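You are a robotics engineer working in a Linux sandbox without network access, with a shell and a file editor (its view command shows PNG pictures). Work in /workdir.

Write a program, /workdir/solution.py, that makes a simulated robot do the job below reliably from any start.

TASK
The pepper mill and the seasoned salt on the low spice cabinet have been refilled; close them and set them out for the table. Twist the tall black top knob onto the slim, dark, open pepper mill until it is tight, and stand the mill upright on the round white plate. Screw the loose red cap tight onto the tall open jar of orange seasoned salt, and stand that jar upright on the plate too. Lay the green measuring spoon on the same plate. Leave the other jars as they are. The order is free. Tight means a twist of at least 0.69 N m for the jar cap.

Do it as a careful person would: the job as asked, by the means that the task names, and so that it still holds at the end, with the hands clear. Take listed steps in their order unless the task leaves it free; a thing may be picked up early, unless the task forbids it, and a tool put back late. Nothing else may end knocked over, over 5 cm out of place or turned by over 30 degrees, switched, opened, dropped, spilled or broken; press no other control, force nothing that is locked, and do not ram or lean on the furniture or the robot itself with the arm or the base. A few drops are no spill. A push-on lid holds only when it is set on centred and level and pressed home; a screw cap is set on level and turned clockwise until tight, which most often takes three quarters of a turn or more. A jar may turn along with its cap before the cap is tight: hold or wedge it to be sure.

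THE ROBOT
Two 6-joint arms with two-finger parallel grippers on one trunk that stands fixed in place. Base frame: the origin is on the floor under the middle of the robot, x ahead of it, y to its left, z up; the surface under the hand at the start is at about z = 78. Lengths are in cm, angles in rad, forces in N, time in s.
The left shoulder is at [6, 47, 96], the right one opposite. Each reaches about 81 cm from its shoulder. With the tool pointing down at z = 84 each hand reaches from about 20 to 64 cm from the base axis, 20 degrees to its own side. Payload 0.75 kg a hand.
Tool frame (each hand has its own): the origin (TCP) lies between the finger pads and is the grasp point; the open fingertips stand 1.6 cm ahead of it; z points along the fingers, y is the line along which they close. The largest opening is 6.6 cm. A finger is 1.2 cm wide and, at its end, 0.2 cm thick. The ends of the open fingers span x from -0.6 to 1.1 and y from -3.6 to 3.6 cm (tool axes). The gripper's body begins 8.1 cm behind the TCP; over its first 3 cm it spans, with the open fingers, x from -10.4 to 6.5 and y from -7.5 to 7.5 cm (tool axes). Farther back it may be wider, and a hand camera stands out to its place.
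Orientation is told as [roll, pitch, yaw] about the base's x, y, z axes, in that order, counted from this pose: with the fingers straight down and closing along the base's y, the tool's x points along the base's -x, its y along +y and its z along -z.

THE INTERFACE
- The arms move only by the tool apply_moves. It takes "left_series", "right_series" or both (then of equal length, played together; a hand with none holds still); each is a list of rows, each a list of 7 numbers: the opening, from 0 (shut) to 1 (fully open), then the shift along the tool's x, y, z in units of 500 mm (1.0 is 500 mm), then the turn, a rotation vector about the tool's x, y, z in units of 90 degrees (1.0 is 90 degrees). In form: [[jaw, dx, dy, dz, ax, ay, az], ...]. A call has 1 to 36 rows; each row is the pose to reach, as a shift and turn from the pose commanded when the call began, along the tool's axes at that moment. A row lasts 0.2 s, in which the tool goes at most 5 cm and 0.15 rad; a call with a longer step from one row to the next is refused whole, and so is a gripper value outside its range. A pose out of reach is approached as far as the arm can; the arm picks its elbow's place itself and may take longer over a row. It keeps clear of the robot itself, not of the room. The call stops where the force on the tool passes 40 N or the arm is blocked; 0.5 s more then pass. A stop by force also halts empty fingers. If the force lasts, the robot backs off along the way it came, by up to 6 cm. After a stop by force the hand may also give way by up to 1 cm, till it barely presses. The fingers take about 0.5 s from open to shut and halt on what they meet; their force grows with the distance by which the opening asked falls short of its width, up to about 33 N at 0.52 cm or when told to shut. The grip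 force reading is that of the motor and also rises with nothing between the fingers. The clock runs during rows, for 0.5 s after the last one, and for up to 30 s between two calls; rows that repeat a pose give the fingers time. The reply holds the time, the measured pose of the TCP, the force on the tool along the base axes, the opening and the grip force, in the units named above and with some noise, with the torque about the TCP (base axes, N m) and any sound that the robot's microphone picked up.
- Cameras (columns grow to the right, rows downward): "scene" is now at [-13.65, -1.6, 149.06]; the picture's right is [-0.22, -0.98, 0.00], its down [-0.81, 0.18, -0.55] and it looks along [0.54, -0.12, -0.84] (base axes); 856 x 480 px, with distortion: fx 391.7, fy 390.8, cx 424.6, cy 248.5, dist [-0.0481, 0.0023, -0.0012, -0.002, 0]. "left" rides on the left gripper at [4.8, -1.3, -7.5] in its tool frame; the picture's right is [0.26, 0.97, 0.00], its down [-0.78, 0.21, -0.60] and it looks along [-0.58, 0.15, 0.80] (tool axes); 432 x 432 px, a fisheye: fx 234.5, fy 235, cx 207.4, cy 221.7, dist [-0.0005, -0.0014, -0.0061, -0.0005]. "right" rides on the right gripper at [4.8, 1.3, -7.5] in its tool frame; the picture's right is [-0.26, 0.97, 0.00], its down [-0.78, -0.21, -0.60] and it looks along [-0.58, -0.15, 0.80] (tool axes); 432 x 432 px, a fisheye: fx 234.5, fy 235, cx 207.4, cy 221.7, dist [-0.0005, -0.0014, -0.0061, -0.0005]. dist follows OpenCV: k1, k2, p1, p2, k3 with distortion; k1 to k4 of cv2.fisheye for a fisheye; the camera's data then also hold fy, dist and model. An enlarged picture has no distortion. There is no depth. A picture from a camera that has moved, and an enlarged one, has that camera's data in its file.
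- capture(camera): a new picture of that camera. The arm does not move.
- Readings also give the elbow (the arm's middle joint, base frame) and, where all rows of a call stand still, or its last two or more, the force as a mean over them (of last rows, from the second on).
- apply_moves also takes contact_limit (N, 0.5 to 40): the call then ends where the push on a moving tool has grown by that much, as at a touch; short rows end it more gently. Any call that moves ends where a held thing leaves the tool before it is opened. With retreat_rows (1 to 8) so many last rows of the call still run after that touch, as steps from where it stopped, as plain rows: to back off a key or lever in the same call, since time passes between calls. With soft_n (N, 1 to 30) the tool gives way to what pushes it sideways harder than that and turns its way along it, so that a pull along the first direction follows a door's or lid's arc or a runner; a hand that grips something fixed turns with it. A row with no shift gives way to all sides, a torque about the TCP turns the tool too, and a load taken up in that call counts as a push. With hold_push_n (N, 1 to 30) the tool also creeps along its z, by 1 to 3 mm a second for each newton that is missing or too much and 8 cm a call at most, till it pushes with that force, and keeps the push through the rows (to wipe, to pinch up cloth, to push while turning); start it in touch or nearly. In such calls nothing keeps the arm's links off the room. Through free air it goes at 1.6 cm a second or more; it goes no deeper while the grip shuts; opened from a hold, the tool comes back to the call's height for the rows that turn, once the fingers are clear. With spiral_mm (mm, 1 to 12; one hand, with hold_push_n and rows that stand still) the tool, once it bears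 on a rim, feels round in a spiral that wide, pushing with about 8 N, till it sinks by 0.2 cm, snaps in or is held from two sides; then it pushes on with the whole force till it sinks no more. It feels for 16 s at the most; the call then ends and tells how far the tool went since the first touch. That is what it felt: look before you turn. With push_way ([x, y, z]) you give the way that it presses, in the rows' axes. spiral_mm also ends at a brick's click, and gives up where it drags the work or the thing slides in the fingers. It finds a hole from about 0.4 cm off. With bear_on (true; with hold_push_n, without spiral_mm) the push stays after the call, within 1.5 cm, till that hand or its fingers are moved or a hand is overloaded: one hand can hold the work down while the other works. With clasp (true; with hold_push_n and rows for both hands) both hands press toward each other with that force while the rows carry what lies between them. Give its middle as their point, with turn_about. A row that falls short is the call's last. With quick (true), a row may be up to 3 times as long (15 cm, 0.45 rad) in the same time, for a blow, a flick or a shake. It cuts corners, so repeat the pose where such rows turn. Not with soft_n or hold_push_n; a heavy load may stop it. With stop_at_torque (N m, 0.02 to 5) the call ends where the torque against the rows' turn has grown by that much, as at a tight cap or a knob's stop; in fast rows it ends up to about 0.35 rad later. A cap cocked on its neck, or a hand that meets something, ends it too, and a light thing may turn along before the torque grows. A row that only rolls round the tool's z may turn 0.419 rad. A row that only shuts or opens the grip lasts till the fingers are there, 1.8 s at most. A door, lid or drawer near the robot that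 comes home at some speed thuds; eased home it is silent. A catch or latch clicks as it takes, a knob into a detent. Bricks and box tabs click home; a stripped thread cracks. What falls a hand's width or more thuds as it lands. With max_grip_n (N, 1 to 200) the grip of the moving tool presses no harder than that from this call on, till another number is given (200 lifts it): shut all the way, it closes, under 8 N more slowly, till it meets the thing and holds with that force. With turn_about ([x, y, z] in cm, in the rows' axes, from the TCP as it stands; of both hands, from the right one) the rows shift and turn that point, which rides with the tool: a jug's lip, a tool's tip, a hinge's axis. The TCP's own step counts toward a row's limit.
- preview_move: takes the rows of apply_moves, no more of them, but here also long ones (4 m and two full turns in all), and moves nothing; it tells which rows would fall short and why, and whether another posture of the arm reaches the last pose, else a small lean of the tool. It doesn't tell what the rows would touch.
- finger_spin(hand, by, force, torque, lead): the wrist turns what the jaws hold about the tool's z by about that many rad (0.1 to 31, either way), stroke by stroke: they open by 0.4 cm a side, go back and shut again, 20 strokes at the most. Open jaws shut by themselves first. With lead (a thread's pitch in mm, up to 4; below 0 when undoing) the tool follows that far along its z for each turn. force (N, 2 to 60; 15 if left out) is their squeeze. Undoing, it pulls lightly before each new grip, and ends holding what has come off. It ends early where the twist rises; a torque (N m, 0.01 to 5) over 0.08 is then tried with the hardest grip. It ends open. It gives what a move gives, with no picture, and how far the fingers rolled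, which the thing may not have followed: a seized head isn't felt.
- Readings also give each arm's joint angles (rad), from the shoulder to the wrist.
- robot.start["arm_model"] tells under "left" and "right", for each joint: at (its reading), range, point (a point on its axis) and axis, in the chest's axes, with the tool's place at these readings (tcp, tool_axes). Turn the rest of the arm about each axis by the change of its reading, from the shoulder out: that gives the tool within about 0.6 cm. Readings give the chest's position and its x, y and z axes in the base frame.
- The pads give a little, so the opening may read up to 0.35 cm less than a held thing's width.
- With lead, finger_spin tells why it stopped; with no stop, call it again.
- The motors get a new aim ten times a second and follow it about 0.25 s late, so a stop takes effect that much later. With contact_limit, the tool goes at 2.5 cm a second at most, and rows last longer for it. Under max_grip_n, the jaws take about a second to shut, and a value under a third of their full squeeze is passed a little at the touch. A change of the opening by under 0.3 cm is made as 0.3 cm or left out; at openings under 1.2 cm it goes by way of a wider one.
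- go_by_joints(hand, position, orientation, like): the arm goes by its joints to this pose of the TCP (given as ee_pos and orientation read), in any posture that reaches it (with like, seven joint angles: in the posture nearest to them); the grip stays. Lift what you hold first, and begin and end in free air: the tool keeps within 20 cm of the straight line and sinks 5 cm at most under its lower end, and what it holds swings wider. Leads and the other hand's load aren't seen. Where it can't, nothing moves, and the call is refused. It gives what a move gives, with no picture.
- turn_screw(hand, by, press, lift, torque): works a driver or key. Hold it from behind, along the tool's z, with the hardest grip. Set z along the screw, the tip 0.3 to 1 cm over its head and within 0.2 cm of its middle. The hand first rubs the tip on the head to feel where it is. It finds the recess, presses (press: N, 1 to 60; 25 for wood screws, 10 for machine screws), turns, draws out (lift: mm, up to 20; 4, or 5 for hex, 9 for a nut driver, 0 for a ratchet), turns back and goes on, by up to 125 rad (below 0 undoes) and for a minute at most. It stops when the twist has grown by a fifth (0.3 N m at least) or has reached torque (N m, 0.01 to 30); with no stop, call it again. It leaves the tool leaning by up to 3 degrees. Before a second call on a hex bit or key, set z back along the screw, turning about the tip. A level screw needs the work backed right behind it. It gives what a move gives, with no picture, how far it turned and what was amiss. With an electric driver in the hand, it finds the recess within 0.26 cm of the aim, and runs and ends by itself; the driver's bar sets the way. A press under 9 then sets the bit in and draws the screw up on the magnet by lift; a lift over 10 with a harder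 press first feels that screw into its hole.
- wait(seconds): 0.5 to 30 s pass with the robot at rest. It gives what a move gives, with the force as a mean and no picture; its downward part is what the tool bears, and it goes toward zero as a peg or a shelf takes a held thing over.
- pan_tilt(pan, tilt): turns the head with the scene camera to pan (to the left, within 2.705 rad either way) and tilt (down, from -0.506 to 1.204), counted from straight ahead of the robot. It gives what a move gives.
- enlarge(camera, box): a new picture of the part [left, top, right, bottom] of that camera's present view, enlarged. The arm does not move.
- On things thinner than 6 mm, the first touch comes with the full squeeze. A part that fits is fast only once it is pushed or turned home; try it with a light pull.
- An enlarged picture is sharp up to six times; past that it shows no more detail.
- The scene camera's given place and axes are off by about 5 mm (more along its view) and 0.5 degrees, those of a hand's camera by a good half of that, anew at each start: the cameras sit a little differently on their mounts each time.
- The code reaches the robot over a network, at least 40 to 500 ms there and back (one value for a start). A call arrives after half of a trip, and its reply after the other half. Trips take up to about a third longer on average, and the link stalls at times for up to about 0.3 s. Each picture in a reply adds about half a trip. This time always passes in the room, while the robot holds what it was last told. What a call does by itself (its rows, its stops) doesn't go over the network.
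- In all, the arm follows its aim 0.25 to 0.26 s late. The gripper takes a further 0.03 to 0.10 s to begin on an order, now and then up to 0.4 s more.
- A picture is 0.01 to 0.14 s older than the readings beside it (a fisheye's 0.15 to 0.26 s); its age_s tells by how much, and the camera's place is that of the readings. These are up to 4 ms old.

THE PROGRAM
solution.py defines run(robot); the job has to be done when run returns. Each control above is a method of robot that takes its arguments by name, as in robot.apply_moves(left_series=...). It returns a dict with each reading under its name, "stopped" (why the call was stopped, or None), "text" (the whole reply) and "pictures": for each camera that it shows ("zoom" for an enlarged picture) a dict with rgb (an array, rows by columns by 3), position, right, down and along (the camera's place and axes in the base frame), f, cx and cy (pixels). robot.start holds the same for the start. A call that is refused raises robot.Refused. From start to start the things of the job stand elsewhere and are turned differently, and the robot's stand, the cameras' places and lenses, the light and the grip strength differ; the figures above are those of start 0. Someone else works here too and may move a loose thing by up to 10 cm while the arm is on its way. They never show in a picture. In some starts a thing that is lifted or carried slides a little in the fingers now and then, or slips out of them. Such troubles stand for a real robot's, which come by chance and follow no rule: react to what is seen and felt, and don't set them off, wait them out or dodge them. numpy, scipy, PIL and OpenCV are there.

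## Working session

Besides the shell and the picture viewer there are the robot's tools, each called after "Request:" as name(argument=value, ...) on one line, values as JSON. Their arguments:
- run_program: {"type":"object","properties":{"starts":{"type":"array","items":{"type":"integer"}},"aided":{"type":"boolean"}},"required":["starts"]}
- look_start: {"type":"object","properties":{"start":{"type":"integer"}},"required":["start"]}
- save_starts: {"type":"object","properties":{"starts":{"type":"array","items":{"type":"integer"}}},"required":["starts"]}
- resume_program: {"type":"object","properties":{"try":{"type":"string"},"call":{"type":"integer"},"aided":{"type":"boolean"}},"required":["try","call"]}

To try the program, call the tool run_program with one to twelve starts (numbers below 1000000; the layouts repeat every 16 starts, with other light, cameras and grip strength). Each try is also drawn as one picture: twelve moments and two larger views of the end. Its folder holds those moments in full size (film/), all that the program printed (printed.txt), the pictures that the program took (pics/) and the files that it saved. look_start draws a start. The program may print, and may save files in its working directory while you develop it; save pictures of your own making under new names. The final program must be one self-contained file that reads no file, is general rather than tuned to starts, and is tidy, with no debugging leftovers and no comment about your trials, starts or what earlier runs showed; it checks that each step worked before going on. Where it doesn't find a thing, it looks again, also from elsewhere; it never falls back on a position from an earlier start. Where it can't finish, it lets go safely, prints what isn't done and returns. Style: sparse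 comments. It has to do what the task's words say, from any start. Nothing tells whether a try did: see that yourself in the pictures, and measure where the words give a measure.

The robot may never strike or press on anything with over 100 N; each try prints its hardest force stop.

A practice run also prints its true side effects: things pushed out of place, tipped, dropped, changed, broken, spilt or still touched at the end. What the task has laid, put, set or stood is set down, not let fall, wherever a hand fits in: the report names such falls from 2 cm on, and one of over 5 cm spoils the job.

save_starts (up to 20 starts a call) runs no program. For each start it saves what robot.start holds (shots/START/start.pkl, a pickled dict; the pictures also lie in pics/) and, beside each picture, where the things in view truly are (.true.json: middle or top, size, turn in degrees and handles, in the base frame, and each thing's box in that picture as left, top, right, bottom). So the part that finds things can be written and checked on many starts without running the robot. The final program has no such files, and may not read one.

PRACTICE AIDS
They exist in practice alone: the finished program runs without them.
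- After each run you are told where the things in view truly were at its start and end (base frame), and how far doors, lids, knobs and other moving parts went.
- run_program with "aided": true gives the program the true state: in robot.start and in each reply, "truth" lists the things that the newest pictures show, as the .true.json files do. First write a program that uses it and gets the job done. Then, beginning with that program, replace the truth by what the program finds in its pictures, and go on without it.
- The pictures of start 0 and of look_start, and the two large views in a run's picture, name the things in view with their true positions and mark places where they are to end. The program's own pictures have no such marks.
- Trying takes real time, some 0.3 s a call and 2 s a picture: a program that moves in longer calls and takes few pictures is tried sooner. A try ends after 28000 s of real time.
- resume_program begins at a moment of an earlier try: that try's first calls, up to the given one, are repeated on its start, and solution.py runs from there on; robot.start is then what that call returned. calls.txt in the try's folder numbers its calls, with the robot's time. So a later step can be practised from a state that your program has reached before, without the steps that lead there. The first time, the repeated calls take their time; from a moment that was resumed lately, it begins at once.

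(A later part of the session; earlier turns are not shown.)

```bash
cd /workdir; cat src/e_world.py src/f_plan.py
```

```text
# --------------------------------------------------------------- the things

class Thing:
    """Something of the job. Its pose is that of the middle of its foot, with z along its axis.
    It is held at the height waist to be screwed, and at the height carry, with one of the pitches, to be moved."""

    def __init__(self, name, radius, height, body, waist=0.0, carry=0.0, pitches=(90, 60, 45)):
        self.name, self.radius, self.height, self.body = name, radius, height, body
        self.waist, self.carry, self.pitches = waist, carry, pitches
        self.pose = self.hand = self.grip = None
        self.faint = []  # parts that stand out only while it is held up
        self.slide = min(height / 3, 4) * UP  # how far it may slide in the fingers

    @property
    def parts(self):
        return self.body

    @property
    def balls(self):
        count = int(self.height / self.radius * 1.5) + 1
        low = min(self.radius, self.height / 2)
        return rod(low * UP, (self.height - low) * UP, [self.radius * 1.05] * count)

    @property
    def upright(self):
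        return self.pose[1][2, 2] > np.cos(12 * DEG)

    def distance(self, points):
        local = (points - self.pose[0]) @ self.pose[1]
        side, end = norm(local[..., :2]) - self.radius, np.abs(local[..., 2] - self.height / 2) - self.height / 2 - 0.2
        return np.hypot(np.maximum(side, 0), np.maximum(end, 0)) + np.minimum(np.maximum(side, end), 0)


class Spoon(Thing):
    """Its x runs along the handle to the bowl; its radius is half the width of the handle."""

    balls = rod([-5.3, 0, 0.3], [4.6, 0, 0.8], [0.9] * 9 + [1.5])

    def __init__(self):
        handle = [(x, 0.61 - 0.044 * x) for x in np.arange(-5.6, 3, 0.6)]
        bowl = [(4.62 - 1.4 * np.cos(a), 1.4 * np.sin(a)) for a in np.linspace(0.8, 3.0, 7)]
        side = [(x, y, 0.8 + 0.11 * x) for x, y in [(-6.1, 0.15), (-6.1, 0.55)] + handle + bowl]
        super().__init__("spoon", 0.57, 1.5, [Flat("green", side)], pitches=(90, 75, 62, 52, 42))
        self.slide = np.array([4.0, 0, 0])

    def distance(self, points):
        balls = placed(self.pose, self.balls)
        return (norm(points[..., None, :] - balls[:, :3]) - balls[:, 3]).min(-1)


class Vessel(Thing):
    """A thing that takes a top at the height seat. While it is open it shows the marks, and from above the rings
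    of its mouth (height, radii, least contrast). twists: the torque that is enough for it, and the one aimed at."""

    def __init__(self, name, radius, height, body, waist, carry, top, seat, marks, mouth, twists):
        super().__init__(name, radius, height, body, waist, carry, (15, 30, 45, 60))
        self.top, self.seat, self.marks, self.mouth, self.twists = top, seat, marks, mouth, twists
        self.closed = self.tight = False

    @property
    def top_height(self):
        return self.seat + 0.28 * (not self.tight)

    @property
    def parts(self):
        return self.body + ([part.raised(self.top_height) for part in self.top.body] if self.closed else self.marks)


WELL = 7.5
PLATE_PROFILE = ([0, WELL, 9.3, 13.5], [0.57, 0.57, 1.8, 2.55])
SPOTS = GRID[30:480:4, 80:780:4].reshape(-1, 3)
FLOOR_STEP = 0.5
FLOOR = np.stack(np.meshgrid(np.arange(16, 82, FLOOR_STEP), np.arange(-56, 38, FLOOR_STEP), [TABLE], indexing="ij"), -1)[:, :, 0]
TALLEST = 22.0


class World:
    """What stands where, and how much room that leaves."""

    def __init__(self):
        self.plate = Thing("plate", 13.5, 2.5, [Drum("pale", 13.48, 2.5, 2.5, points=60)])
        self.cap = Thing("red cap", 2.53, 2.3, [Drum("red", 2.525, 0.07, 2.26)], waist=1.3, carry=1.5)
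        self.knob = Thing("knob", 1.665, 3.6, [Drum("dark", 1.665, 0.1, 3.5)], waist=2.3, carry=2.0)
        self.spoon = Spoon()
        self.jar = Vessel("salt jar", 2.82, 16.8, [Drum("orange", 2.84, 3.5, 10.5, "none")], waist=8.5, carry=10.8,
                          top=self.cap, seat=14.87, marks=[Drum("pale", 2.22, 16.8, 16.8)],
                          mouth=(16.8, np.arange(1.8, 2.7, 0.1), 0.17), twists=(0.8, 1.0))
        self.mill = Vessel("pepper mill", 1.88, 12.4, [Drum("red", 1.89, 6.15, 7.39, "band")], waist=6.3, carry=6.6,
                           top=self.knob, seat=9.15, marks=[Drum("dark", 1.65, 8.5, 8.77, "top")],
                           mouth=(8.77, np.arange(1.05, 1.85, 0.1), 0.65), twists=(0.3, 0.72))
        self.mill.faint = [Drum("dark", 1.89, 1.6, 6.0, "none")]
        self.things = [self.plate, self.jar, self.mill, self.cap, self.knob, self.spoon]
        self.vessels = [self.jar, self.mill]
        self.mishaps = []
        self.edge, self.back = np.zeros(FLOOR.shape[:2], np.float32), 70.0
        self.expect_anything()

    def expect_anything(self):
        self.clutter = np.zeros(FLOOR.shape[:2], np.float32)

    @property
    def loose(self):
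        return [t for t in self.things if not t.hand and not any(v.closed and v.top is t for v in self.vessels)]

    def standing(self, but=()):
        return [t for t in self.loose if t.pose is not None and t is not self.plate and t not in but]

    def balls(self, but=()):
        return [ball for t in self.standing(but) if t is not self.spoon for ball in placed(t.pose, t.balls)]

    def gap(self, balls, but):
        """How far these balls are from the nearest thing."""
        return min([(thing.distance(balls[:, :3]) - balls[:, 3]).min() for thing in self.standing(but)] + [9])

    def ground(self, points, widen=0.0):
        """Height of the cabinet top or the plate under these points."""
        if self.plate.pose is None:
            return TABLE + 0 * points[..., 0]
        out = norm(points[..., :2] - self.plate.pose[0][:2])
        return TABLE + (out < self.plate.radius + widen) * np.interp(out + widen, *PLATE_PROFILE)

    def on_plate(self, thing):
        if thing.pose is None or self.plate.pose is None or thing.hand:
            return False
        out = norm(placed(thing.pose, thing.balls)[:, :2] - self.plate.pose[0][:2]).max()
        return out < 11 if thing is self.spoon else thing.upright and out < WELL - thing.radius + 1.0

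    def plate_spots(self, thing):
        """(cost, spot, yaw): the spoon lies in the middle, along an arm's way in; the jar stands left, the mill right."""
        centre = self.plate.pose[0]
        ways = [bearing(centre - shoulder(side)) for side in ("right", "left")]
        if thing is self.spoon:
            return [(abs(turn) * 2 + abs(back - 1) / 4 + abs(side + 0.8) + 2 * k,
                     centre - back * heading(way + turn) + side * heading(way + turn + np.pi / 2), way + turn + flip)
                    for k, way in enumerate(ways) for turn in (0, -0.2, 0.2, -0.4, 0.4) for back in (1, 3)
                    for side in (-0.8, 3, -4.5) for flip in (0, np.pi)]
        way = ways[0]
        if self.on_plate(self.spoon):
            way = wrap(2 * bearing(self.spoon.pose[1][:, 0])) / 2
        best = way + (np.pi / 2 if thing is self.jar else -np.pi / 2)
        return [(3 * abs(turn) + inward, centre + (WELL - thing.radius - inward) * heading(best + turn), 0.0)
                for inward in (0.5, 2) for turn in wrap(YAWS[::2])]

    def table_spots(self, thing):
        spots = FLOOR[14:66:6, ::6].reshape(-1, 3)
        if thing is not self.spoon:
            return [(0.05 * abs(spot[0] - 32), spot, 0.0) for spot in spots]
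        return [(0.05 * abs(spot[0] - 32), spot, bearing(spot - shoulder(side)) + turn + flip)
                for spot in spots for side in SIDE for turn in (0, -0.4) for flip in (0, np.pi)]

    def places(self, thing, on_plate):
        """Free places for a thing as (cost, pose): in the plate's well, or on the cabinet top."""
        spoon, found = thing is self.spoon, []
        for cost, spot, yaw in self.plate_spots(thing) if on_plate else self.table_spots(thing):
            ends = self.ground(spot + np.outer([-5.5, 4.6], heading(yaw)) * spoon, 1.0 * spoon)
            pose = at_height(spot, ends.mean()), rz(yaw) @ ry((ends[0] - ends[1]) / 10)
            balls = placed(pose, thing.balls) if spoon else np.array([[*pose[0] + UP, thing.radius]])
            if not on_plate:
                free = np.minimum(self.lookup(self.edge, balls)[0], self.lookup(self.clutter, balls)[0] - 1) - balls[:, 3]
                if free.min() < 2 or (self.ground(balls, thing.radius + 1.2) > TABLE).any():
                    continue
            gap = self.gap(balls, [thing])
            if gap > (0.5 if on_plate else 2.5):
                found.append((cost + 2 / (gap + 0.5), pose))
        return found

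    def lookup(self, field, points):
        cells = (points[..., :2] - FLOOR[0, 0, :2]) / FLOOR_STEP
        inside = np.clip(cells, 0, np.array(field.shape) - 1)
        return sample(field, inside[..., ::-1]), norm(cells - inside) * FLOOR_STEP

    def map_clutter(self, view):
        """Find the extent of the cabinet top, and the places on it that aren't seen to be free."""
        bare = bare_top(view)
        pixels = view.project(FLOOR)
        labels = ndimage.label((sample(bare, pixels) > 0) & Sight(view).shows(FLOOR, pixels))[0]
        cells = np.argwhere(labels == np.bincount(labels[labels > 0]).argmax())
        top = cv2.fillConvexPoly(np.zeros(labels.shape, np.uint8), cv2.convexHull(cells[:, ::-1].astype(np.int32)), 1)
        self.edge = (ndimage.distance_transform_edt(np.pad(top, 1))[1:-1, 1:-1] * FLOOR_STEP).astype(np.float32)
        self.back = FLOOR[..., 0][self.edge > 0].max()
        for thing in self.loose:
            if thing.pose is not None:
                balls = rod(0 * UP, 2.5 * UP, [15.5] * 2) if thing is self.plate else thing.balls + [0, 0, 0, 2.0]
                flat = [1, 1, 0] if thing is self.plate else 1
                hull = placed(thing.pose, balls)[:, None, :3] + balls[:, 3, None, None] * BALL_POINTS * flat
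                cv2.fillConvexPoly(bare, cv2.convexHull(view.project(hull.reshape(-1, 3)).astype(np.int32)), 1)
        taken = self.edge > 1
        for height in (0, 1, 2, 3):
            taken &= sample(bare, view.project(FLOOR + height * UP)) == 0
        taken = ndimage.binary_opening(taken, np.ones((5, 5)))
        self.clutter = (ndimage.distance_transform_edt(~taken) * FLOOR_STEP).astype(np.float32)

    def room(self, balls, but=()):
        """For each ball, the room it has beyond a safe margin: from the ground, and from all else."""
        p, r = balls[..., :3], balls[..., 3]
        x, z = p[..., 0], p[..., 2]
        near, beyond = self.lookup(self.clutter, p)
        gaps = [np.hypot(np.hypot(near, beyond), np.maximum(z - TABLE - TALLEST, 0)) - 0.7,
                np.hypot(np.maximum(x - DECK_FRONT, 0), np.maximum(z - DECK_TOP, 0)) - 1.0,
                np.minimum(self.back - 2 - x, np.hypot(np.maximum(self.back - 12 - x, 0), np.maximum(TABLE + 20 - z, 0))) - 1.0]
        gaps += [thing.distance(p) - 0.8 for thing in self.standing(but)]
        return z - self.ground(p, r) - r - 0.7, np.min(gaps, 0) - r


BALL_POINTS = unit([(x, y, z) for x in range(-2, 3) for y in range(-2, 3) for z in range(-2, 3) if x or y or z])


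# ----------------------------------------------------------------- planning

PAD = np.array([0.15, 0.0, 0.7])
YAWS = np.arange(0, 360, 15) * DEG
AWAY = 7.0
BASES = np.array([[6.0, 47.0, 88.0, 10.0], [6.0, -47.0, 88.0, 10.0]])


def parked(side):
    return np.array([20.0, -34.0 * SIDE[side], 113.0]), tool_axes(0.0)


def pinch(point, yaw, pitch):
    """The tool's pose with the middle of its pads at a point."""
    R = tool_axes(yaw, pitch)
    return point - R @ PAD, R


def gap_between(balls, others):
    return (norm(balls[..., None, :3] - others[:, :3]) - others[:, 3]).min(-1) - balls[..., 3]


def cheapest(options):
    return min(options, key=lambda option: option[0], default=(np.inf, None))


class Planner:
    """Rates poses and finds ways for one arm, with a given opening and load, while the other stands still."""

    def __init__(self, world, arm, opening, load=None, grip=None, other=None):
        self.world, self.arm, self.load, self.grip = world, arm, load, grip
        self.hand = hand_balls(arm.side, opening)
        self.bare = len(self.hand)
        if load:
            self.hand = np.vstack([self.hand, placed(grip, load.balls)])
        self.other = arm.partner.balls if other is None else other

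    def slack(self, path, touching=None):
        """The least room at each of these joint readings; the fingers and the load may touch one thing."""
        balls = np.array([arm_balls(self.arm, q, self.hand) for q in path])
        floor, rest = self.world.room(balls, [self.load, touching])
        # A load may slide down in the fingers, so it keeps farther off the ground.
        floor[:, self.bare:len(self.hand)] = 3 * (floor[:, self.bare:len(self.hand)] - 0.9)
        if touching:
            floor[:, :N_FINGER_BALLS] += np.where(floor[:, :N_FINGER_BALLS] > -0.8, 3, 0)
            floor[:, self.bare:len(self.hand)] = 9
            if touching in self.world.standing([self.load]):
                palm = balls[:, N_FINGER_BALLS:self.bare]
                rest[:, 0] = np.minimum(rest[:, 0], (touching.distance(palm[..., :3]) - palm[..., 3]).min(1) - 0.3)
        robot = np.minimum(gap_between(balls, self.other).min(1) - 1.0, gap_between(balls[:, :-8], BASES).min(1))
        return np.minimum(np.minimum(floor, rest).min(1), robot)

    def rate(self, poses, touching):
        """The cost of working at these poses: it grows in tight room and in awkward postures."""
        path = [self.arm.joints(pose) for pose in poses]
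        if any(q is None for q in path):
            return np.inf
        path = np.array(path)
        if np.abs(path - path[0]).max() > 1.3 or (path[:, 4] * np.sign(path[0, 4])).min() < STRAIGHT_WRIST + 0.06:
            return np.inf
        slack = self.slack(path, touching).min()
        if slack < 0:
            return np.inf
        mishaps = sum(norm(p - poses[0][0]) + 8 * norm(rotvec(R.T @ poses[0][1])) < 3 for p, R in self.world.mishaps)
        return (2 * mishaps + max(2 - slack, 0) ** 2 + 8 * max(1.1 - path[:, 2].min(), 0) + 0.7 * np.abs(path[:, 3]).max() ** 2
                + 0.1 * np.abs(path[:, 5]).max() + 6 * max(0.4 - np.abs(path[:, 4]).min(), 0))

    def route(self, goal):
        """Joint readings from where the arm is to a pose, by way of random poses if need be."""
        arm, start = self.arm, self.arm.pose
        nodes = [arm.q, arm.joints(goal)]
        if nodes[1] is None:
            return None
        end_slack, rng, legs = self.slack(nodes), np.random.default_rng(0), {}
        lean = max(self.lean(q) for q in nodes) + 10 * DEG

        def clear(path, want):
            if np.abs(np.diff(path, axis=0)).max() > 0.5 or max(self.lean(q) for q in path) > lean:
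                return False
            places = np.array([forward(arm.side, q)[0] for q in path])
            ends = np.stack([norm(places - forward(arm.side, q)[0]) + 8 * np.abs(path - q).max(1) for q in nodes[:2]], 1)
            return (self.slack(path) >= np.minimum(want, (end_slack - 0.2 + 0.25 * want * np.maximum(ends - 2, 0)).min(1))).all()

        def leg(a, b, want):
            if clear(np.array([a] + arm.between(a, b, 2.0)), want):
                return [b]
            straight = self.load and arm.line(arm.pose_at(a), arm.pose_at(b))
            return straight if straight and clear(np.array([a] + straight + [b]), want) else None

        for count, want, rise in ((0, 1.5, 0), (14, 1.5, 2), (40, 1.0, 8), (60, 0.3, 14), (120, 0.0, 24)):
            for _ in range(6 * count):
                p, R = blend(start, goal, np.clip(rng.uniform(-0.3, 1.3), 0, 1))
                p = p + rng.normal(size=3) * [1, 1, 0] * rng.uniform(0, 10) + rng.uniform(0, rise if self.load else 24) * UP
                R = rz(rng.normal() * 0.4) @ R if self.load else R @ rot(rng.normal(size=3) * rng.uniform(0, 0.4))
                q = arm.joints((p, R))
                if len(nodes) < count and q is not None and abs(q[4]) > 2 * STRAIGHT_WRIST and self.slack([q])[0] > want:
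                    nodes.append(q)
            places = np.array([np.r_[forward(arm.side, q)[0], 8 * q] for q in nodes])
            lengths = norm(places[:, None] - places) + 4
            for _ in range(4 * count + 1):
                before = dijkstra(lengths, indices=0, return_predecessors=True)[1]
                if before[1] < 0:
                    break
                chain = [1]
                while chain[0]:
                    chain.insert(0, before[chain[0]])
                for i, j in zip(chain, chain[1:]):
                    if (i, j, want) not in legs:
                        legs[i, j, want] = leg(nodes[i], nodes[j], want)
                    if not legs[i, j, want]:
                        lengths[i, j] = 0
                        break
                else:
                    return [q for i, j in zip(chain, chain[1:]) for q in legs[i, j, want] + [nodes[j]]]
        return None

    def lean(self, q):
        return angle_between(self.arm.pose_at(q)[1] @ self.grip[1][:, 2], UP) if self.load else 0.0
```

```bash
cd /workdir; cat src/g_look.py
```

```text
# ---------------------------------------------------- moving about and looking

SURVEY_POSES = [((28, 12, 105), 0, 90, 0), ((28, 10, 105), 0, 90, -80), ((32, 4, 106), -58, 65, 40),
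                ((42, -8, 109), -57, 25, 160), ((32, 10, 110), -55, 5, 160), ((33, 14, 106), -50, 80, 110),
                ((45, 20, 106), 10, 80, 0)]
MIDDLE = np.array([40.0, -6.0, TABLE + 3])
STANDING = np.array([1, 1, 1e-3, 1e-4, 1e-4, 1e-4])
RESTING = np.array([1, 1, 0.3, 0.03, 0.03, 0.2])
SEATED = np.array([0.5, 0.5, 0.15, 1e-4, 1e-4, 1e-4])
SLID = np.array([0.6, 0.2, 0.6, 1e-4, 1e-4, 1e-4])
PIVOTED = np.array([0.6, 0.2, 0.6, 1e-4, 0.3, 1e-4])


class Scout:
    """Moves the arms about safely and keeps the world up to date."""

    def __init__(self, robot):
        self.rig, self.world = Rig(robot), World()
        self.arms = list(self.rig.arms.values())

    def planner(self, arm):
        load = arm.load
        return Planner(self.world, arm, arm.reading("opening"), load, load and load.grip)

    def travel(self, arm, pose):
        route = self.planner(arm).route(pose)
        if route is None:
            raise Trouble(f"no free way for the {arm.side} hand")
        stopped = arm.follow(route, 2.2 if arm.load else 3.0)
        self.check_load(arm, stopped)
        if stopped:
            raise Trouble(f"the {arm.side} arm was stopped: {stopped}")

    def check_load(self, arm, stopped=None):
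        """The spoon can turn on edge between the pads, so shut fingers don't prove that it is gone."""
        thing = arm.load
        shut = thing is not self.world.spoon and arm.reading("opening") < 2.0
        if thing and (shut or "left the tool" in (stopped or "")):
            arm.load = thing.hand = thing.pose = None
            raise Trouble(f"the {thing.name} slipped out of the {arm.side} hand")

    def park(self, arm):
        if arm.miss(parked(arm.side)) > 3:
            self.travel(arm, parked(arm.side))

    def sight(self, view):
        return Sight(view, np.vstack([arm.balls for arm in self.arms]))

    def scene_sight(self, point, times):
        view = self.rig.true_scene(self.rig.zoom(point, times))
        keep('scene', self, view)  #dbg
        return self.sight(view)

    def hand_sight(self, arm):
        view, q = self.rig.hand_picture(arm)
        view = view.posed(*true_camera(arm.side, q, view, arm.errors))
        keep(arm.side, self, view)  #dbg
        return self.sight(view)

    def survey_poses(self, arm):
        s = -SIDE[arm.side]
        return [(np.array([x, s * y, z], float), tool_axes(s * yaw * DEG, pitch * DEG, s * roll * DEG))
                for (x, y, z), yaw, pitch, roll in SURVEY_POSES]

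    def calibrate(self):
        rig = self.rig
        for arm in self.arms:
            self.park(arm)
        rig.aim_head(0.0, 0.95)
        rig.make_chart([rig.zoom([40, -5, TABLE], 2.2), rig.zoom([33, 10, TABLE], 3.8), rig.zoom([33, -16, TABLE], 3.8)])
        for arm in self.arms:
            for pose in self.survey_poses(arm):
                self.travel(arm, pose)
                rig.sight(arm, *rig.hand_picture(arm))
            self.park(arm)
        rig.calibrate()

    def unhidden(self, sights, thing):
        balls = self.world.balls(but=[thing])
        balls += [ball for arm in self.arms if arm.load not in (None, thing)
                  for ball in placed(compose(arm.pose, arm.load.grip), arm.load.balls)]
        return [sight.behind(balls) for sight in sights]

    def refit(self, thing, sights, pose, reach=0.8):
        world = self.world
        standing = (thing is world.plate or world.ground(pose[0], thing.radius) == TABLE) and pose[1][2, 2] > 0.999
        loose = (STANDING if standing else RESTING).copy()
        if thing is world.spoon:
            loose[5] = 0.2
        if thing in world.vessels and sights[-1].view.model == "fisheye":
            loose[2] = 0.5  # a hand that looks from the side is less sure of its own height
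        (p, R), share, sought = fit(sights, thing.parts, pose, loose, reach=reach, about=thing.height / 2)
        return (at_height(p, pose[0][2]) if standing else p, R), share, sought

    def track(self, thing, sights):
        """Look for a thing where it was. True if seen, None if its place is hidden."""
        sights = self.unhidden(sights, thing)
        pose, share, sought = self.refit(thing, sights, thing.pose)
        if share < 0.5 or norm(pose[0] - thing.pose[0]) > 0.25: note('  refit', thing.name, pose[0], 'moved', pose[0] - thing.pose[0], f'{share:.2f}', sought)  #dbg
        if sought <= 15:
            return None
        if share > 0.4 or share > 0.25 and likeness(sights, thing.parts, pose[0][None], pose[1])[0] > 0.28:
            thing.pose = pose
            return True
        return False

    def find(self, thing, sights, toppled=False):
        """Like track, but where the thing isn't seen, look for it anywhere."""
        seen = thing.pose is not None and self.track(thing, sights)
        if seen:
            return True
        world, sights = self.world, self.unhidden(sights, thing)
        spots = SPOTS[::7] if thing is world.plate else np.c_[SPOTS[:, :2], world.ground(SPOTS)]
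        if world.edge.any():
            spots = spots[(world.lookup(world.edge, spots)[0] > 0)]
        if thing is world.spoon:
            stances = [(0.68, [(rz(a), 0) for a in np.arange(0, 360, 6) * DEG])]
        else:
            lying = [(rz(a) @ ry(np.pi / 2), thing.radius * UP - thing.height / 2 * heading(a))
                     for a in np.arange(0, 360, 10) * DEG]
            stances = [(0.68, [(np.eye(3), 0)])] + [(0.95, lying)] * (toppled and thing is not world.plate)
        for enough, turns in stances:
            for score, pose in search(sights, thing.parts, spots, turns)[:2]:
                pose, share, sought = self.refit(thing, sights, pose, 1.0)
                score = likeness(sights, thing.parts, pose[0][None], pose[1])[0]
                free = thing is world.plate or world.gap(placed(pose, thing.balls), [thing]) > -1.2
                note('  search', thing.name, pose[0], pose[1][:, 2], f'{score:.2f} {share:.2f}', sought, free)  #dbg
                if free and score > 0.28 and share > 0.3 and score + share > enough and sought > 15:
                    thing.pose = pose
                    return True
        return seen

    def fit_top(self, vessel, sights):
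        seated = compose(vessel.pose, (vessel.top_height * UP, np.eye(3)))
        return fit(sights, vessel.top.parts, seated, SEATED, reach=0.9)

    def survey(self):
        """With the hands parked, find every loose thing; where one isn't seen, look with the hands too."""
        world = self.world
        free = [arm for arm in self.arms if not arm.load]
        for arm in free:
            self.park(arm)
        sights = [self.scene_sight(MIDDLE, 1.8)]
        missing = [thing for thing in world.loose if self.find(thing, sights) is False]
        for arm, pose in [(arm, self.survey_poses(arm)[i]) for i in (0, 6, 2, 5) for arm in free]:
            if not missing:
                break
            self.travel(arm, pose)
            sights.append(self.hand_sight(arm))
            self.park(arm)
            missing = [thing for thing in missing if not self.find(thing, sights, toppled=True)]
        for thing in missing:
            thing.pose = None
        for vessel in world.vessels:
            # A vessel that isn't found may have lost its loose top; a top that isn't found may sit on its vessel.
            if vessel in missing:
                vessel.closed = vessel.tight
            elif vessel.top in missing and not vessel.hand:
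                vessel.closed = self.fit_top(vessel, sights)[1] > 0.35
        if len(free) == 2:
            world.map_clutter(sights[0].view)

    def confirm(self, thing, sight):
        """A close look at a thing that a hand is about to work on; gives the motion from where it was thought to be."""
        before = thing.pose
        if not (self.track(thing, [sight]) or self.find(thing, [sight, self.scene_sight(before[0], 3)])):
            raise Trouble(f"the {thing.name} isn't where it was")
        if norm(thing.pose[0] - before[0]) > 1.5 or angle_between(thing.pose[1][:, 2], before[1][:, 2]) > 0.2:
            raise Trouble(f"the {thing.name} has moved")
        if thing in self.world.vessels and thing.upright:
            # From the side, the hand judges the distance less well than the head did.
            ahead = unit((before[0] - sight.view.p) * [1, 1, 0])
            thing.pose = shifted(thing.pose, 0.7 * ((before[0] - thing.pose[0]) @ ahead) * ahead)
        return compose(thing.pose, invert(before))

    def check_others(self, sights, near):
        """Make sure that what is in sight near a point still stands where it did."""
        for thing in self.world.loose:
            if thing.pose is not None and thing.distance(near) < 20:
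                before = thing.pose
                if self.find(thing, sights) is False or norm(thing.pose[0] - before[0]) > 1.2:
                    raise Trouble(f"the {thing.name} has moved")

    def measure_grip(self, arm, sights):
        """See how the held thing lies in the fingers now."""
        thing, tool = arm.load, arm.pose
        sights = self.unhidden(sights, thing)
        p, R = compose(tool, thing.grip)
        about = (PAD - thing.grip[0]) @ thing.grip[1][:, 2]
        feet = p + np.outer(np.linspace(-1, 1, 41), R @ thing.slide)
        fits = []
        for foot in (p, feet[(likeness(sights, thing.parts, feet, R) - 0.02 * norm(feet - p)).argmax()]):
            for loose, doubt in ((SLID, 0), (PIVOTED, 0.13)):
                pose = foot, R
                for reach in (1.0, 0.4):
                    pose, share, sought = fit(sights, thing.parts + thing.faint, pose, loose, tool[1], reach, about)
                fits.append((doubt + 0.03 * norm(pose[0] - p) - share, (pose, share)))
        pose, share = cheapest(fits)[1]
        grip = compose(invert(tool), pose)
        note('  grip', thing.name, grip[0], 'change', grip[0] - thing.grip[0], 'turn', rotvec(grip[1] @ thing.grip[1].T) / DEG, f'{share:.2f}', sought)  #dbg
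        if share > 0.3:
            thing.grip = grip
```

```bash
cd /workdir; cat src/h_hands.py
```

```text
# ------------------------------------------------------- picking and placing

LIFT = 4.8
SKEWS = np.array([0, -20, 20, -40, 40]) * DEG


def opening_for(thing):
    return np.clip(2 * thing.radius + 2.0, 3.6, FULL_OPENING)


def approach(pose):
    return [pose, backed(pose, AWAY / 2), backed(pose, AWAY)]


def lifted(pose):
    return shifted(pose, LIFT * UP)


def swung(pose, tool):
    """The pose of the spoon once the fingers have turned it square to the line along which they close."""
    skew = wrap(2 * (bearing(tool[1][:, 1]) + np.pi / 2 - bearing(pose[1][:, 0]))) / 2
    return turned(pose, rz(skew), tool[0] + tool[1] @ PAD)


def inward(arm, pose):
    """The cost of a hand that points back toward its shoulder: it has far to turn."""
    return 2 * (1 - unit((pose[0] - shoulder(arm.side))[:2]) @ unit((pose[1][:, 2] - pose[1][:, 0])[:2]))


def outward(arm, point, within):
    """The headings that lead about away from an arm's shoulder at a point."""
    return YAWS[np.abs(wrap(YAWS - bearing(point - shoulder(arm.side)))) < within]


class Mover(Scout):

    def best_pinch(self, arm, thing, poses):
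        planner = Planner(self.world, arm, opening_for(thing))
        return cheapest((planner.rate(approach(pose), thing), pose) for pose in poses)

    def picks(self, thing):
        """For each hand and each slant of it to the thing, the cheapest way to take it: (cost, arm, pose, grip)."""
        found = []
        for arm in self.arms:
            planner = Planner(self.world, arm, opening_for(thing))
            for pitch in np.array(thing.pitches) * DEG:
                if thing is self.world.spoon:
                    # Taken askew from straight above, the spoon swings into line; from a slant it would roll.
                    skews = SKEWS if pitch > 85 * DEG else [0.0]
                    point = np.array([0.8, 0, 0.3 + 0.9 * np.sin(pitch) + 0.8 * np.cos(pitch)])
                    groups = [[(4 * abs(skew), pinch(point, yaw + skew, pitch), pinch(point, yaw, pitch)) for skew in skews]
                              for yaw in (0, np.pi)]
                else:
                    groups = [[(0, pose, pose) for pose in (pinch(thing.carry * UP, yaw, pitch) for yaw in YAWS)]]
                for group in groups:
                    options = [(cost, compose(thing.pose, pose), invert(held)) for cost, pose, held in group]
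                    cost, best = cheapest((cost + inward(arm, pose) + planner.rate(approach(pose) + [lifted(pose)], thing), (arm, pose, grip))
                                          for cost, pose, grip in options if abs(pose[1][2, 1]) < 0.15)
                    if cost < np.inf:
                        found.append((cost, *best))
        return found

    def best_place(self, arm, thing, grip, places, below=np.inf):
        """The cheapest of the places (cost, pose) for a thing held so; a round thing may be turned any way."""
        world, options = self.world, []
        empty = Planner(world, arm, opening_for(thing))
        loaded = Planner(world, arm, 2 * thing.radius, thing, grip)
        for cost, place in sorted(places, key=lambda one: one[0]):
            if cost >= min(cheapest(options)[0], below):
                break
            tool = compose(place, invert(grip))
            turns = [0.0]
            if thing is not world.spoon:
                turns = outward(arm, place[0], np.pi if tool[1][2, 2] < -0.9 else 1.1) - bearing(tool[1][:, 2] - tool[1][:, 0])
            for turn in turns:
                pose = turned(tool, rz(turn), place[0])
                extra = empty.rate(approach(pose), thing)
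                if extra < np.inf:
                    options.append((cost + extra + loaded.rate([lifted(pose)], thing), compose(pose, grip)))
        return cheapest(options)

    def plan_move(self, thing, places, picks=None):
        options = []
        for cost, arm, pick, grip in sorted(self.picks(thing) if picks is None else picks, key=lambda one: one[0]):
            extra, place = self.best_place(arm, thing, grip, places, cheapest(options)[0] - cost)
            options.append((cost + extra, (arm, pick, place)))
        return cheapest(options)

    def grasp(self, arm, thing, pose):
        self.world.mishaps.append(pose)
        arm.jaws(opening_for(thing))
        self.travel(arm, backed(pose, AWAY))
        pose = compose(self.confirm(thing, self.hand_sight(arm)), pose)
        arm.reach(backed(pose, 3.5), 1.5, 0.2)
        arm.reach(pose, 1.0)
        width = arm.jaws(0)
        note('grasp', thing.name, arm.side, 'pitch', round(np.arcsin(-pose[1][2, 2]) / DEG), 'miss', arm.pose[0] - pose[0], 'width', width, truth_of(self, thing))  #dbg
        if not -0.55 < width - 2 * thing.radius < 0.3:
            raise Trouble(f"the {thing.name} wasn't caught")
        self.world.mishaps.pop()
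        spoon = thing is self.world.spoon
        p, R = compose(invert(arm.pose), swung(thing.pose, arm.pose) if spoon else thing.pose)
        middle = p + R[:, 2] * ((PAD - p) @ R[:, 2]) * (not spoon)
        arm.load, thing.hand, thing.grip = thing, arm, (p - [0, middle[1], 0], R)

    def lift(self, arm):
        thing, start = arm.load, arm.pose
        self.check_load(arm, arm.go(lifted(start), 1.0, touching=True))
        if arm.reading("opening") < thing.radius:
            arm.go(shifted(start, 0.6 * UP), 1.0, touching=True)
            self.release(arm, thing.pose)
            raise Trouble(f"the {thing.name} turned in the fingers")

    def release(self, arm, pose):
        """Let go of the load, which rests at this pose, and back away."""
        thing = arm.load
        arm.load, thing.hand, thing.pose = None, None, pose
        arm.jaws(opening_for(thing))
        arm.go(backed(arm.pose, AWAY), 1.0, touching=True)

    def put_down(self, arm, place):
        thing = arm.load
        tool = compose(place, invert(thing.grip))
        self.world.mishaps.append(tool)
        self.travel(arm, lifted(tool))
        sights = [self.hand_sight(arm), self.scene_sight(place[0] + 4 * UP, 2.5)]
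        self.measure_grip(arm, sights)
        self.check_others(sights, place[0])
        tool = compose(place, invert(thing.grip))
        arm.reach(shifted(tool, 3.4 * UP), 0.8, 0.2)
        for up in (2.4, 1.4, 0.5, -0.4, -0.8, -1.2):
            self.check_load(arm, arm.go(shifted(tool, up * UP), 0.4 if up > 0 else 0.3, touching=True))
            if arm.pose[0][2] > tool[0][2] + up + (0.7 if up > 0 else 0.25):
                break
        note('put', thing.name, place[0], 'miss', arm.pose[0] - tool[0], truth_of(self, thing))  #dbg
        self.world.mishaps.pop()
        self.release(arm, place)
        note('  ->', truth_of(self, thing))  #dbg

    def move(self, thing, arm, pick, place):
        self.grasp(arm, thing, pick)
        self.lift(arm)
        self.put_down(arm, place)
```

```bash
cd /workdir; cat src/i_screw.py src/z_job.py
```

```text
# ---------------------------------------------------- closing the two vessels

DIP = 0.55
HOOKING = ((1, 0.6, 0.1), (1, -0.2, -0.15), (0.55, -0.2, -0.35), (0.25, -0.1, -0.55), (0, 0.05, -0.9))
STRAIN = 0.24


def over_top(point, yaw):
    """The tool pointing down, with its axis and its pads at a point."""
    return point + PAD[2] * UP, tool_axes(yaw)


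def slanted(level, rim, top, way, slant, out, up):
    """The pose level with the top's rim dipped toward a way, then shifted along that way and up."""
    dip = rot(np.cross(UP, way) * slant * np.arcsin(DIP / (top.radius - 0.1)))
    return shifted(turned(level, dip, rim), out * way + up * UP)


def at_stop(vessel, twists):
    """The twist is as aimed at, or the top has been under strain for so many steps that something slips."""
    return twists[-1] >= vessel.twists[1] or sum(twist > STRAIN for twist in twists) >= 10


class Screwer(Mover):

    def plan_capping(self, vessel):
        top, foot, options = vessel.top, vessel.pose[0], []
        for arm in self.arms:
            pick_cost, pick = self.best_pinch(arm, top, [compose(top.pose, over_top(top.waist * UP, yaw)) for yaw in YAWS])
            if pick_cost == np.inf:
                continue
            empty = Planner(self.world, arm, opening_for(top))
            loaded = Planner(self.world, arm, 2 * top.radius, top, compose(invert(pick), top.pose))
            way = unit((shoulder(arm.side) - foot) * [1, 1, 0])
            for yaw in YAWS:
                on, level = (over_top(foot + (height + top.waist) * UP, yaw) for height in (vessel.seat, vessel.height))
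                cost = empty.rate([on, level, backed(on, AWAY)], vessel)
                if cost < np.inf:
                    hook = slanted(level, foot + vessel.height * UP, top, way, *HOOKING[0])
                    aside = shifted(level, 3 * UP - on[1] @ (hand_balls(arm.side, 0)[-1, :3] * [0.9, 1, 0]))
                    options.append((pick_cost + cost + loaded.rate([hook, aside], vessel), (arm, pick, aside, way)))
        return cheapest(options)

    def find_mouth(self, arm, vessel):
        """With the hand's camera right above a vessel: where its rim is, and how the top lies in the fingers."""
        sight = self.hand_sight(arm)
        self.measure_grip(arm, [sight])
        self.check_load(arm)
        height, radii, clear = vessel.mouth
        centre, contrast = centre_of_rings(sight.view, vessel.pose[0] + height * UP, radii)
        note('  rings', centre - vessel.pose[0], f'{contrast:.2f}')  #dbg
        if contrast > clear:
            vessel.pose = centre - height * UP, vessel.pose[1]
        else:
            self.confirm(vessel, self.scene_sight(vessel.pose[0] + 6 * UP, 4))
        return vessel.pose[0] + vessel.height * UP

    def ease_on(self, arm, vessel, rim, level, way):
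        """Hook the top's rim over the neck at a slant, which centres the neck in it; then level and lower it."""
        top, depth = vessel.top, vessel.height - vessel.top_height
        for up in (1.5, 0.8):
            arm.reach(slanted(level, rim, top, way, 1, 0.6, up), 0.7, 0.15)
        for slant, out, up in HOOKING + ((0, 0.05, -1.5), (0, 0.05, -depth - 0.2)):
            aim = slanted(level, rim, top, way, slant, out, up)
            self.check_load(arm, arm.go(aim, 0.25, touching=True))
            note('   ', up, arm.pose[0] - aim[0], truth_of(self, top, vessel) if up < -1.4 else '')  #dbg
            if arm.pose[0][2] > aim[0][2] + 0.45:
                break
        return level[0][2] - arm.pose[0][2] > 1.0

    def put_on(self, vessel, arm, pick, aside, way):
        top = vessel.top
        self.grasp(arm, top, pick)
        self.lift(arm)
        self.travel(arm, aside)
        for lower in (0, 0.2, 0, 0.4, -0.2):
            rim = self.find_mouth(arm, vessel) - lower * UP
            R = aside[1] @ top.grip[1]
            level = compose((rim, turn_onto(R[:, 2], UP) @ R), invert(top.grip))
            if self.ease_on(arm, vessel, rim, level, way):
                vessel.closed = True
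                self.release(arm, None)
                self.find_top(arm, vessel)
                return
            arm.go((at_height(arm.pose[0], level[0][2] + 2), arm.pose[1]), 0.5, touching=True)
            arm.reach(aside, 1.5, 0.3)
        raise Trouble(f"the {top.name} wouldn't go onto the {vessel.name}")

    def plan_tightening(self, vessel):
        top, foot, options = vessel.top, vessel.pose[0], []
        point = foot + (vessel.seat + top.waist) * UP
        for twister, pitch in [(arm, pitch * DEG) for arm in self.arms for pitch in (10, 20)]:
            holder = twister.partner
            yaws = bearing(foot - shoulder(twister.side)) + np.arange(150, -151, -15) * DEG
            if twister.joints(backed(over_top(point, yaws[10]), AWAY)) is None:
                continue
            holds = [pinch(foot + vessel.waist * UP, yaw, pitch) for yaw in outward(holder, foot, 1.1)]
            cost, hold = self.best_pinch(holder, vessel, holds)
            if cost == np.inf:
                continue
            other = arm_balls(holder, holder.joints(hold), hand_balls(holder.side, 2 * vessel.radius))
            twisting = Planner(self.world, twister, opening_for(top), other=other)
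            costs = np.array([twisting.rate(approach(over_top(point, yaw)), vessel) for yaw in yaws])
            runs, count = ndimage.label(costs < costs.min() + 3)
            for run in (np.flatnonzero(runs == k + 1) for k in range(count)):
                if len(run) > 4:
                    first, last = yaws[run[[0, -1]]]
                    options.append((cost + costs[run].mean() / 2 + 8 / len(run), (twister, hold, first, first - last)))
        return cheapest(options)

    def find_top(self, arm, vessel):
        """With a hand above it, see that the top sits on the vessel; gives the point on its axis where the pads belong."""
        top = vessel.top
        pose, share, sought = self.fit_top(vessel, [self.hand_sight(arm)])
        note('  top', pose[0] - vessel.pose[0], f'{share:.2f}', sought)  #dbg
        if share < 0.3 and sought > 10:
            vessel.closed = False
            raise Trouble(f"the {top.name} isn't on the {vessel.name}")
        return pose[0] + (top.waist - 0.2) * UP

    def stroke(self, twister, vessel, sweep, idle, twists):
        """Grip the top and turn it step by step, noting the twists felt; then let go. Gives the angle turned."""
        width = twister.jaws(0)
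        note('stroke', width, twister.reading('grasp_force'), f'idle {idle:.2f}', truth_of(self, vessel.top, vessel))  #dbg
        if not -0.4 < width - 2 * vessel.top.radius < 0.3:
            raise Trouble(f"the {vessel.top.name} wasn't caught")
        twister.bear(0.4)
        places, turn = [arm.pose[0] for arm in self.arms], 0.0
        while turn < sweep - 9 * DEG and not at_stop(vessel, twists):
            step = (10 if max(twists[-3:]) < STRAIN / 2 else 3) * DEG
            stopped = twister.roll(step, 0.09)
            turn += step
            twists.append(twister.reading("ft_torque")[2] - idle)
            drift = max(norm((arm.pose[0] - p)[:2]) for arm, p in zip(self.arms, places))
            if stopped or drift > 0.6:
                break
        twister.bear(0)
        twister.jaws(opening_for(vessel.top))
        return turn

    def tighten(self, vessel, twister, hold, first, sweep):
        top, holder = vessel.top, twister.partner
        self.grasp(holder, vessel, hold)
        holder.bear(0.8)
        twister.jaws(opening_for(top))
        self.travel(twister, backed(over_top(vessel.pose[0] + (vessel.seat + top.waist) * UP, first), AWAY))
        start = over_top(self.find_top(twister, vessel), first)
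        idle = twister.roll_friction()
        twister.reach(backed(start, 3), 1.5, 0.15)
        twists, total = [0.0], 0.0
        for _ in range(12):
            twister.reach(start, 0.8)
            turn = self.stroke(twister, vessel, sweep, idle, twists)
            total += turn
            if at_stop(vessel, twists) or total > 4 * np.pi:
                break
            twister.roll(-turn)
        vessel.tight = at_stop(vessel, twists) and max(twists) >= vessel.twists[0]
        twister.go(backed(twister.pose, AWAY), 1.2, touching=True)
        self.park(twister)
        self.release(holder, vessel.pose)
        note('  ->', vessel.tight, round(total / DEG), np.array(twists[-12:]), truth_of(self, top, vessel))  #dbg
        if not vessel.tight:
            raise Trouble(f"the {top.name} didn't come tight")


# ------------------------------------------------------------------ the job

EASY = 8.0
BLOCKED = 14.0
WORDS = {"lay": "lay the {} on the plate", "close": "put the top on the {}", "tighten": "tighten the top of the {}",
         "stand": "stand the {} on the plate"}


class Job(Screwer):

    def undone(self):
        """What is left to do, as (step, thing), in the order preferred."""
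        world = self.world
        steps = [("lay", world.spoon)] * (not world.on_plate(world.spoon))
        steps += [("close", vessel) for vessel in world.vessels if not vessel.closed]
        for vessel in world.vessels[::-1]:
            steps += [("tighten", vessel)] * (not vessel.tight) + [("stand", vessel)] * (not (vessel.tight and world.on_plate(vessel)))
        return steps

    def plan(self, step, thing):
        """The cost of a step as things stand, and how to do it."""
        world = self.world
        if thing.pose is not None:
            if step == "close" and thing.upright and thing.top.pose is not None and thing.top.upright:
                return self.plan_capping(thing)
            if step == "tighten" and thing.upright and thing.closed:
                return self.plan_tightening(thing)
            if (step == "lay" or step == "stand" and thing.tight) and world.plate.pose is not None:
                return self.plan_move(thing, world.places(thing, on_plate=True))
        return np.inf, None

    def next_step(self, steps, below):
        """The first of the steps that costs less than that; the spoon goes onto the plate before the vessels."""
        for step, thing in steps:
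            if step != "stand" or steps[0][0] != "lay" or below == np.inf:
                cost, how = self.plan(step, thing)
                if cost < below:
                    return cost, (step, thing, how)
        return np.inf, None

    def outlook(self, without=None):
        """The cost of all that is left, played through in thought without making way again."""
        real, self.world = self.world, copy.deepcopy(self.world)
        steps, total = self.undone(), 0.0
        if without:
            gone = self.world.things[real.things.index(without)]
            gone.pose = None
            steps = [(step, thing) for step, thing in steps if thing is not gone]
            for vessel in self.world.vessels:
                vessel.closed |= gone in (vessel, vessel.top)
            steps = [(step, thing) for step, thing in steps if step != "close" or not thing.closed]
        while (found := self.next_step(steps, EASY))[1]:
            cost, (step, thing, how) = found
            total += cost
            steps.remove((step, thing))
            if step == "close":
                thing.closed = True
            elif step == "tighten":
                thing.tight = True
            else:
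                thing.pose = how[2]
        self.world = real
        return total + BLOCKED * len(steps)

    def plan_making_way(self):
        """The move of one thing to another place on the cabinet that helps most."""
        world, options = self.world, []
        left = [thing for _, thing in self.undone()]
        movable = [(self.outlook(thing), thing) for thing in world.standing() if thing in left or not world.on_plate(thing)]
        for least, thing in sorted(movable, key=lambda one: one[0]):
            home, picks, tried = thing.pose, self.picks(thing), 0
            for place in sorted(world.places(thing, on_plate=False), key=lambda one: one[0]) if picks else ():
                if cheapest(options)[0] < least + 14 or tried == 25:
                    break
                cost, how = self.plan_move(thing, [place], picks)
                if cost < EASY + 4:
                    thing.pose, tried = how[2], tried + 1
                    options.append((0.5 * cost + self.outlook() - 20 * (home[1][2, 2] < 0.9), ("move", thing, how)))
                    thing.pose = home
        return cheapest(options)

    def choose(self):
        easy = self.next_step(self.undone(), EASY)[1]
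        if easy:
            return easy
        hard = self.next_step(self.undone(), np.inf)[1]
        cost, move = self.plan_making_way()
        note('make way', move and (move[1].name, move[2][0].side, move[2][2][0]), f'{cost:.1f} from {self.outlook():.1f}')  #dbg
        if move and (not hard or cost < self.outlook() - 2):
            return move
        if not hard:
            raise Stuck("no way to go on")
        return hard

    def do(self, step, thing, how):
        note('STEP', self.rig.readings['t'], step, thing.name)  #dbg
        {"close": self.put_on, "tighten": self.tighten}.get(step, self.move)(thing, *how)

    def empty_hands(self):
        """After a mishap: let go of what stands, set down what hangs, and back away."""
        world = self.world
        for arm in sorted(self.arms, key=lambda arm: -arm.pose[0][2]):
            thing = arm.load
            if thing is None:
                if self.planner(arm).slack([arm.q])[0] < 0:
                    arm.jaws(arm.reading("opening") + 2.0 * (arm.opening == 0))
                    arm.go(backed(arm.pose, AWAY), 1.0, touching=True)
                continue
            pose = compose(arm.pose, thing.grip)
            if pose[0][2] - world.ground(pose[0]) < 0.7:
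                self.release(arm, pose)
                continue
            self.survey()
            ready = (thing in world.vessels and thing.tight or thing is world.spoon) and world.plate.pose is not None
            places = world.places(thing, True) * ready + [(cost + EASY, pose) for cost, pose in world.places(thing, False)]
            cost, place = self.best_place(arm, thing, thing.grip, places)
            if cost == np.inf:
                raise Stuck(f"no place for the {thing.name}")
            self.put_down(arm, place)

    def give_up(self):
        """Lower whatever is still held to the surface under it, let go, and say what is left."""
        for arm in self.arms:
            with contextlib.suppress(Trouble):
                if arm.load:
                    foot = compose(arm.pose, arm.load.grip)[0]
                    arm.go(shifted(arm.pose, (self.world.ground(foot) - foot[2]) * UP), 0.6, touching=True)
                    self.release(arm, None)
                self.park(arm)
        for step, thing in self.undone():
            print("not done:", WORDS[step].format(thing.name))

    def work(self):
        patience = 50
        while patience > 0:
            try:
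                if not self.rig.calibrated:
                    self.calibrate()
                self.empty_hands()
                self.survey()
                if not self.undone():
                    return
                self.do(*self.choose())
                patience -= 1
            except Trouble as trouble:
                print(trouble)
                note('TROUBLE', self.rig.readings['t'], trouble)  #dbg
                patience -= 14 if isinstance(trouble, Stuck) else 3
        self.give_up()


def run(robot):
    Job(robot).work()
```

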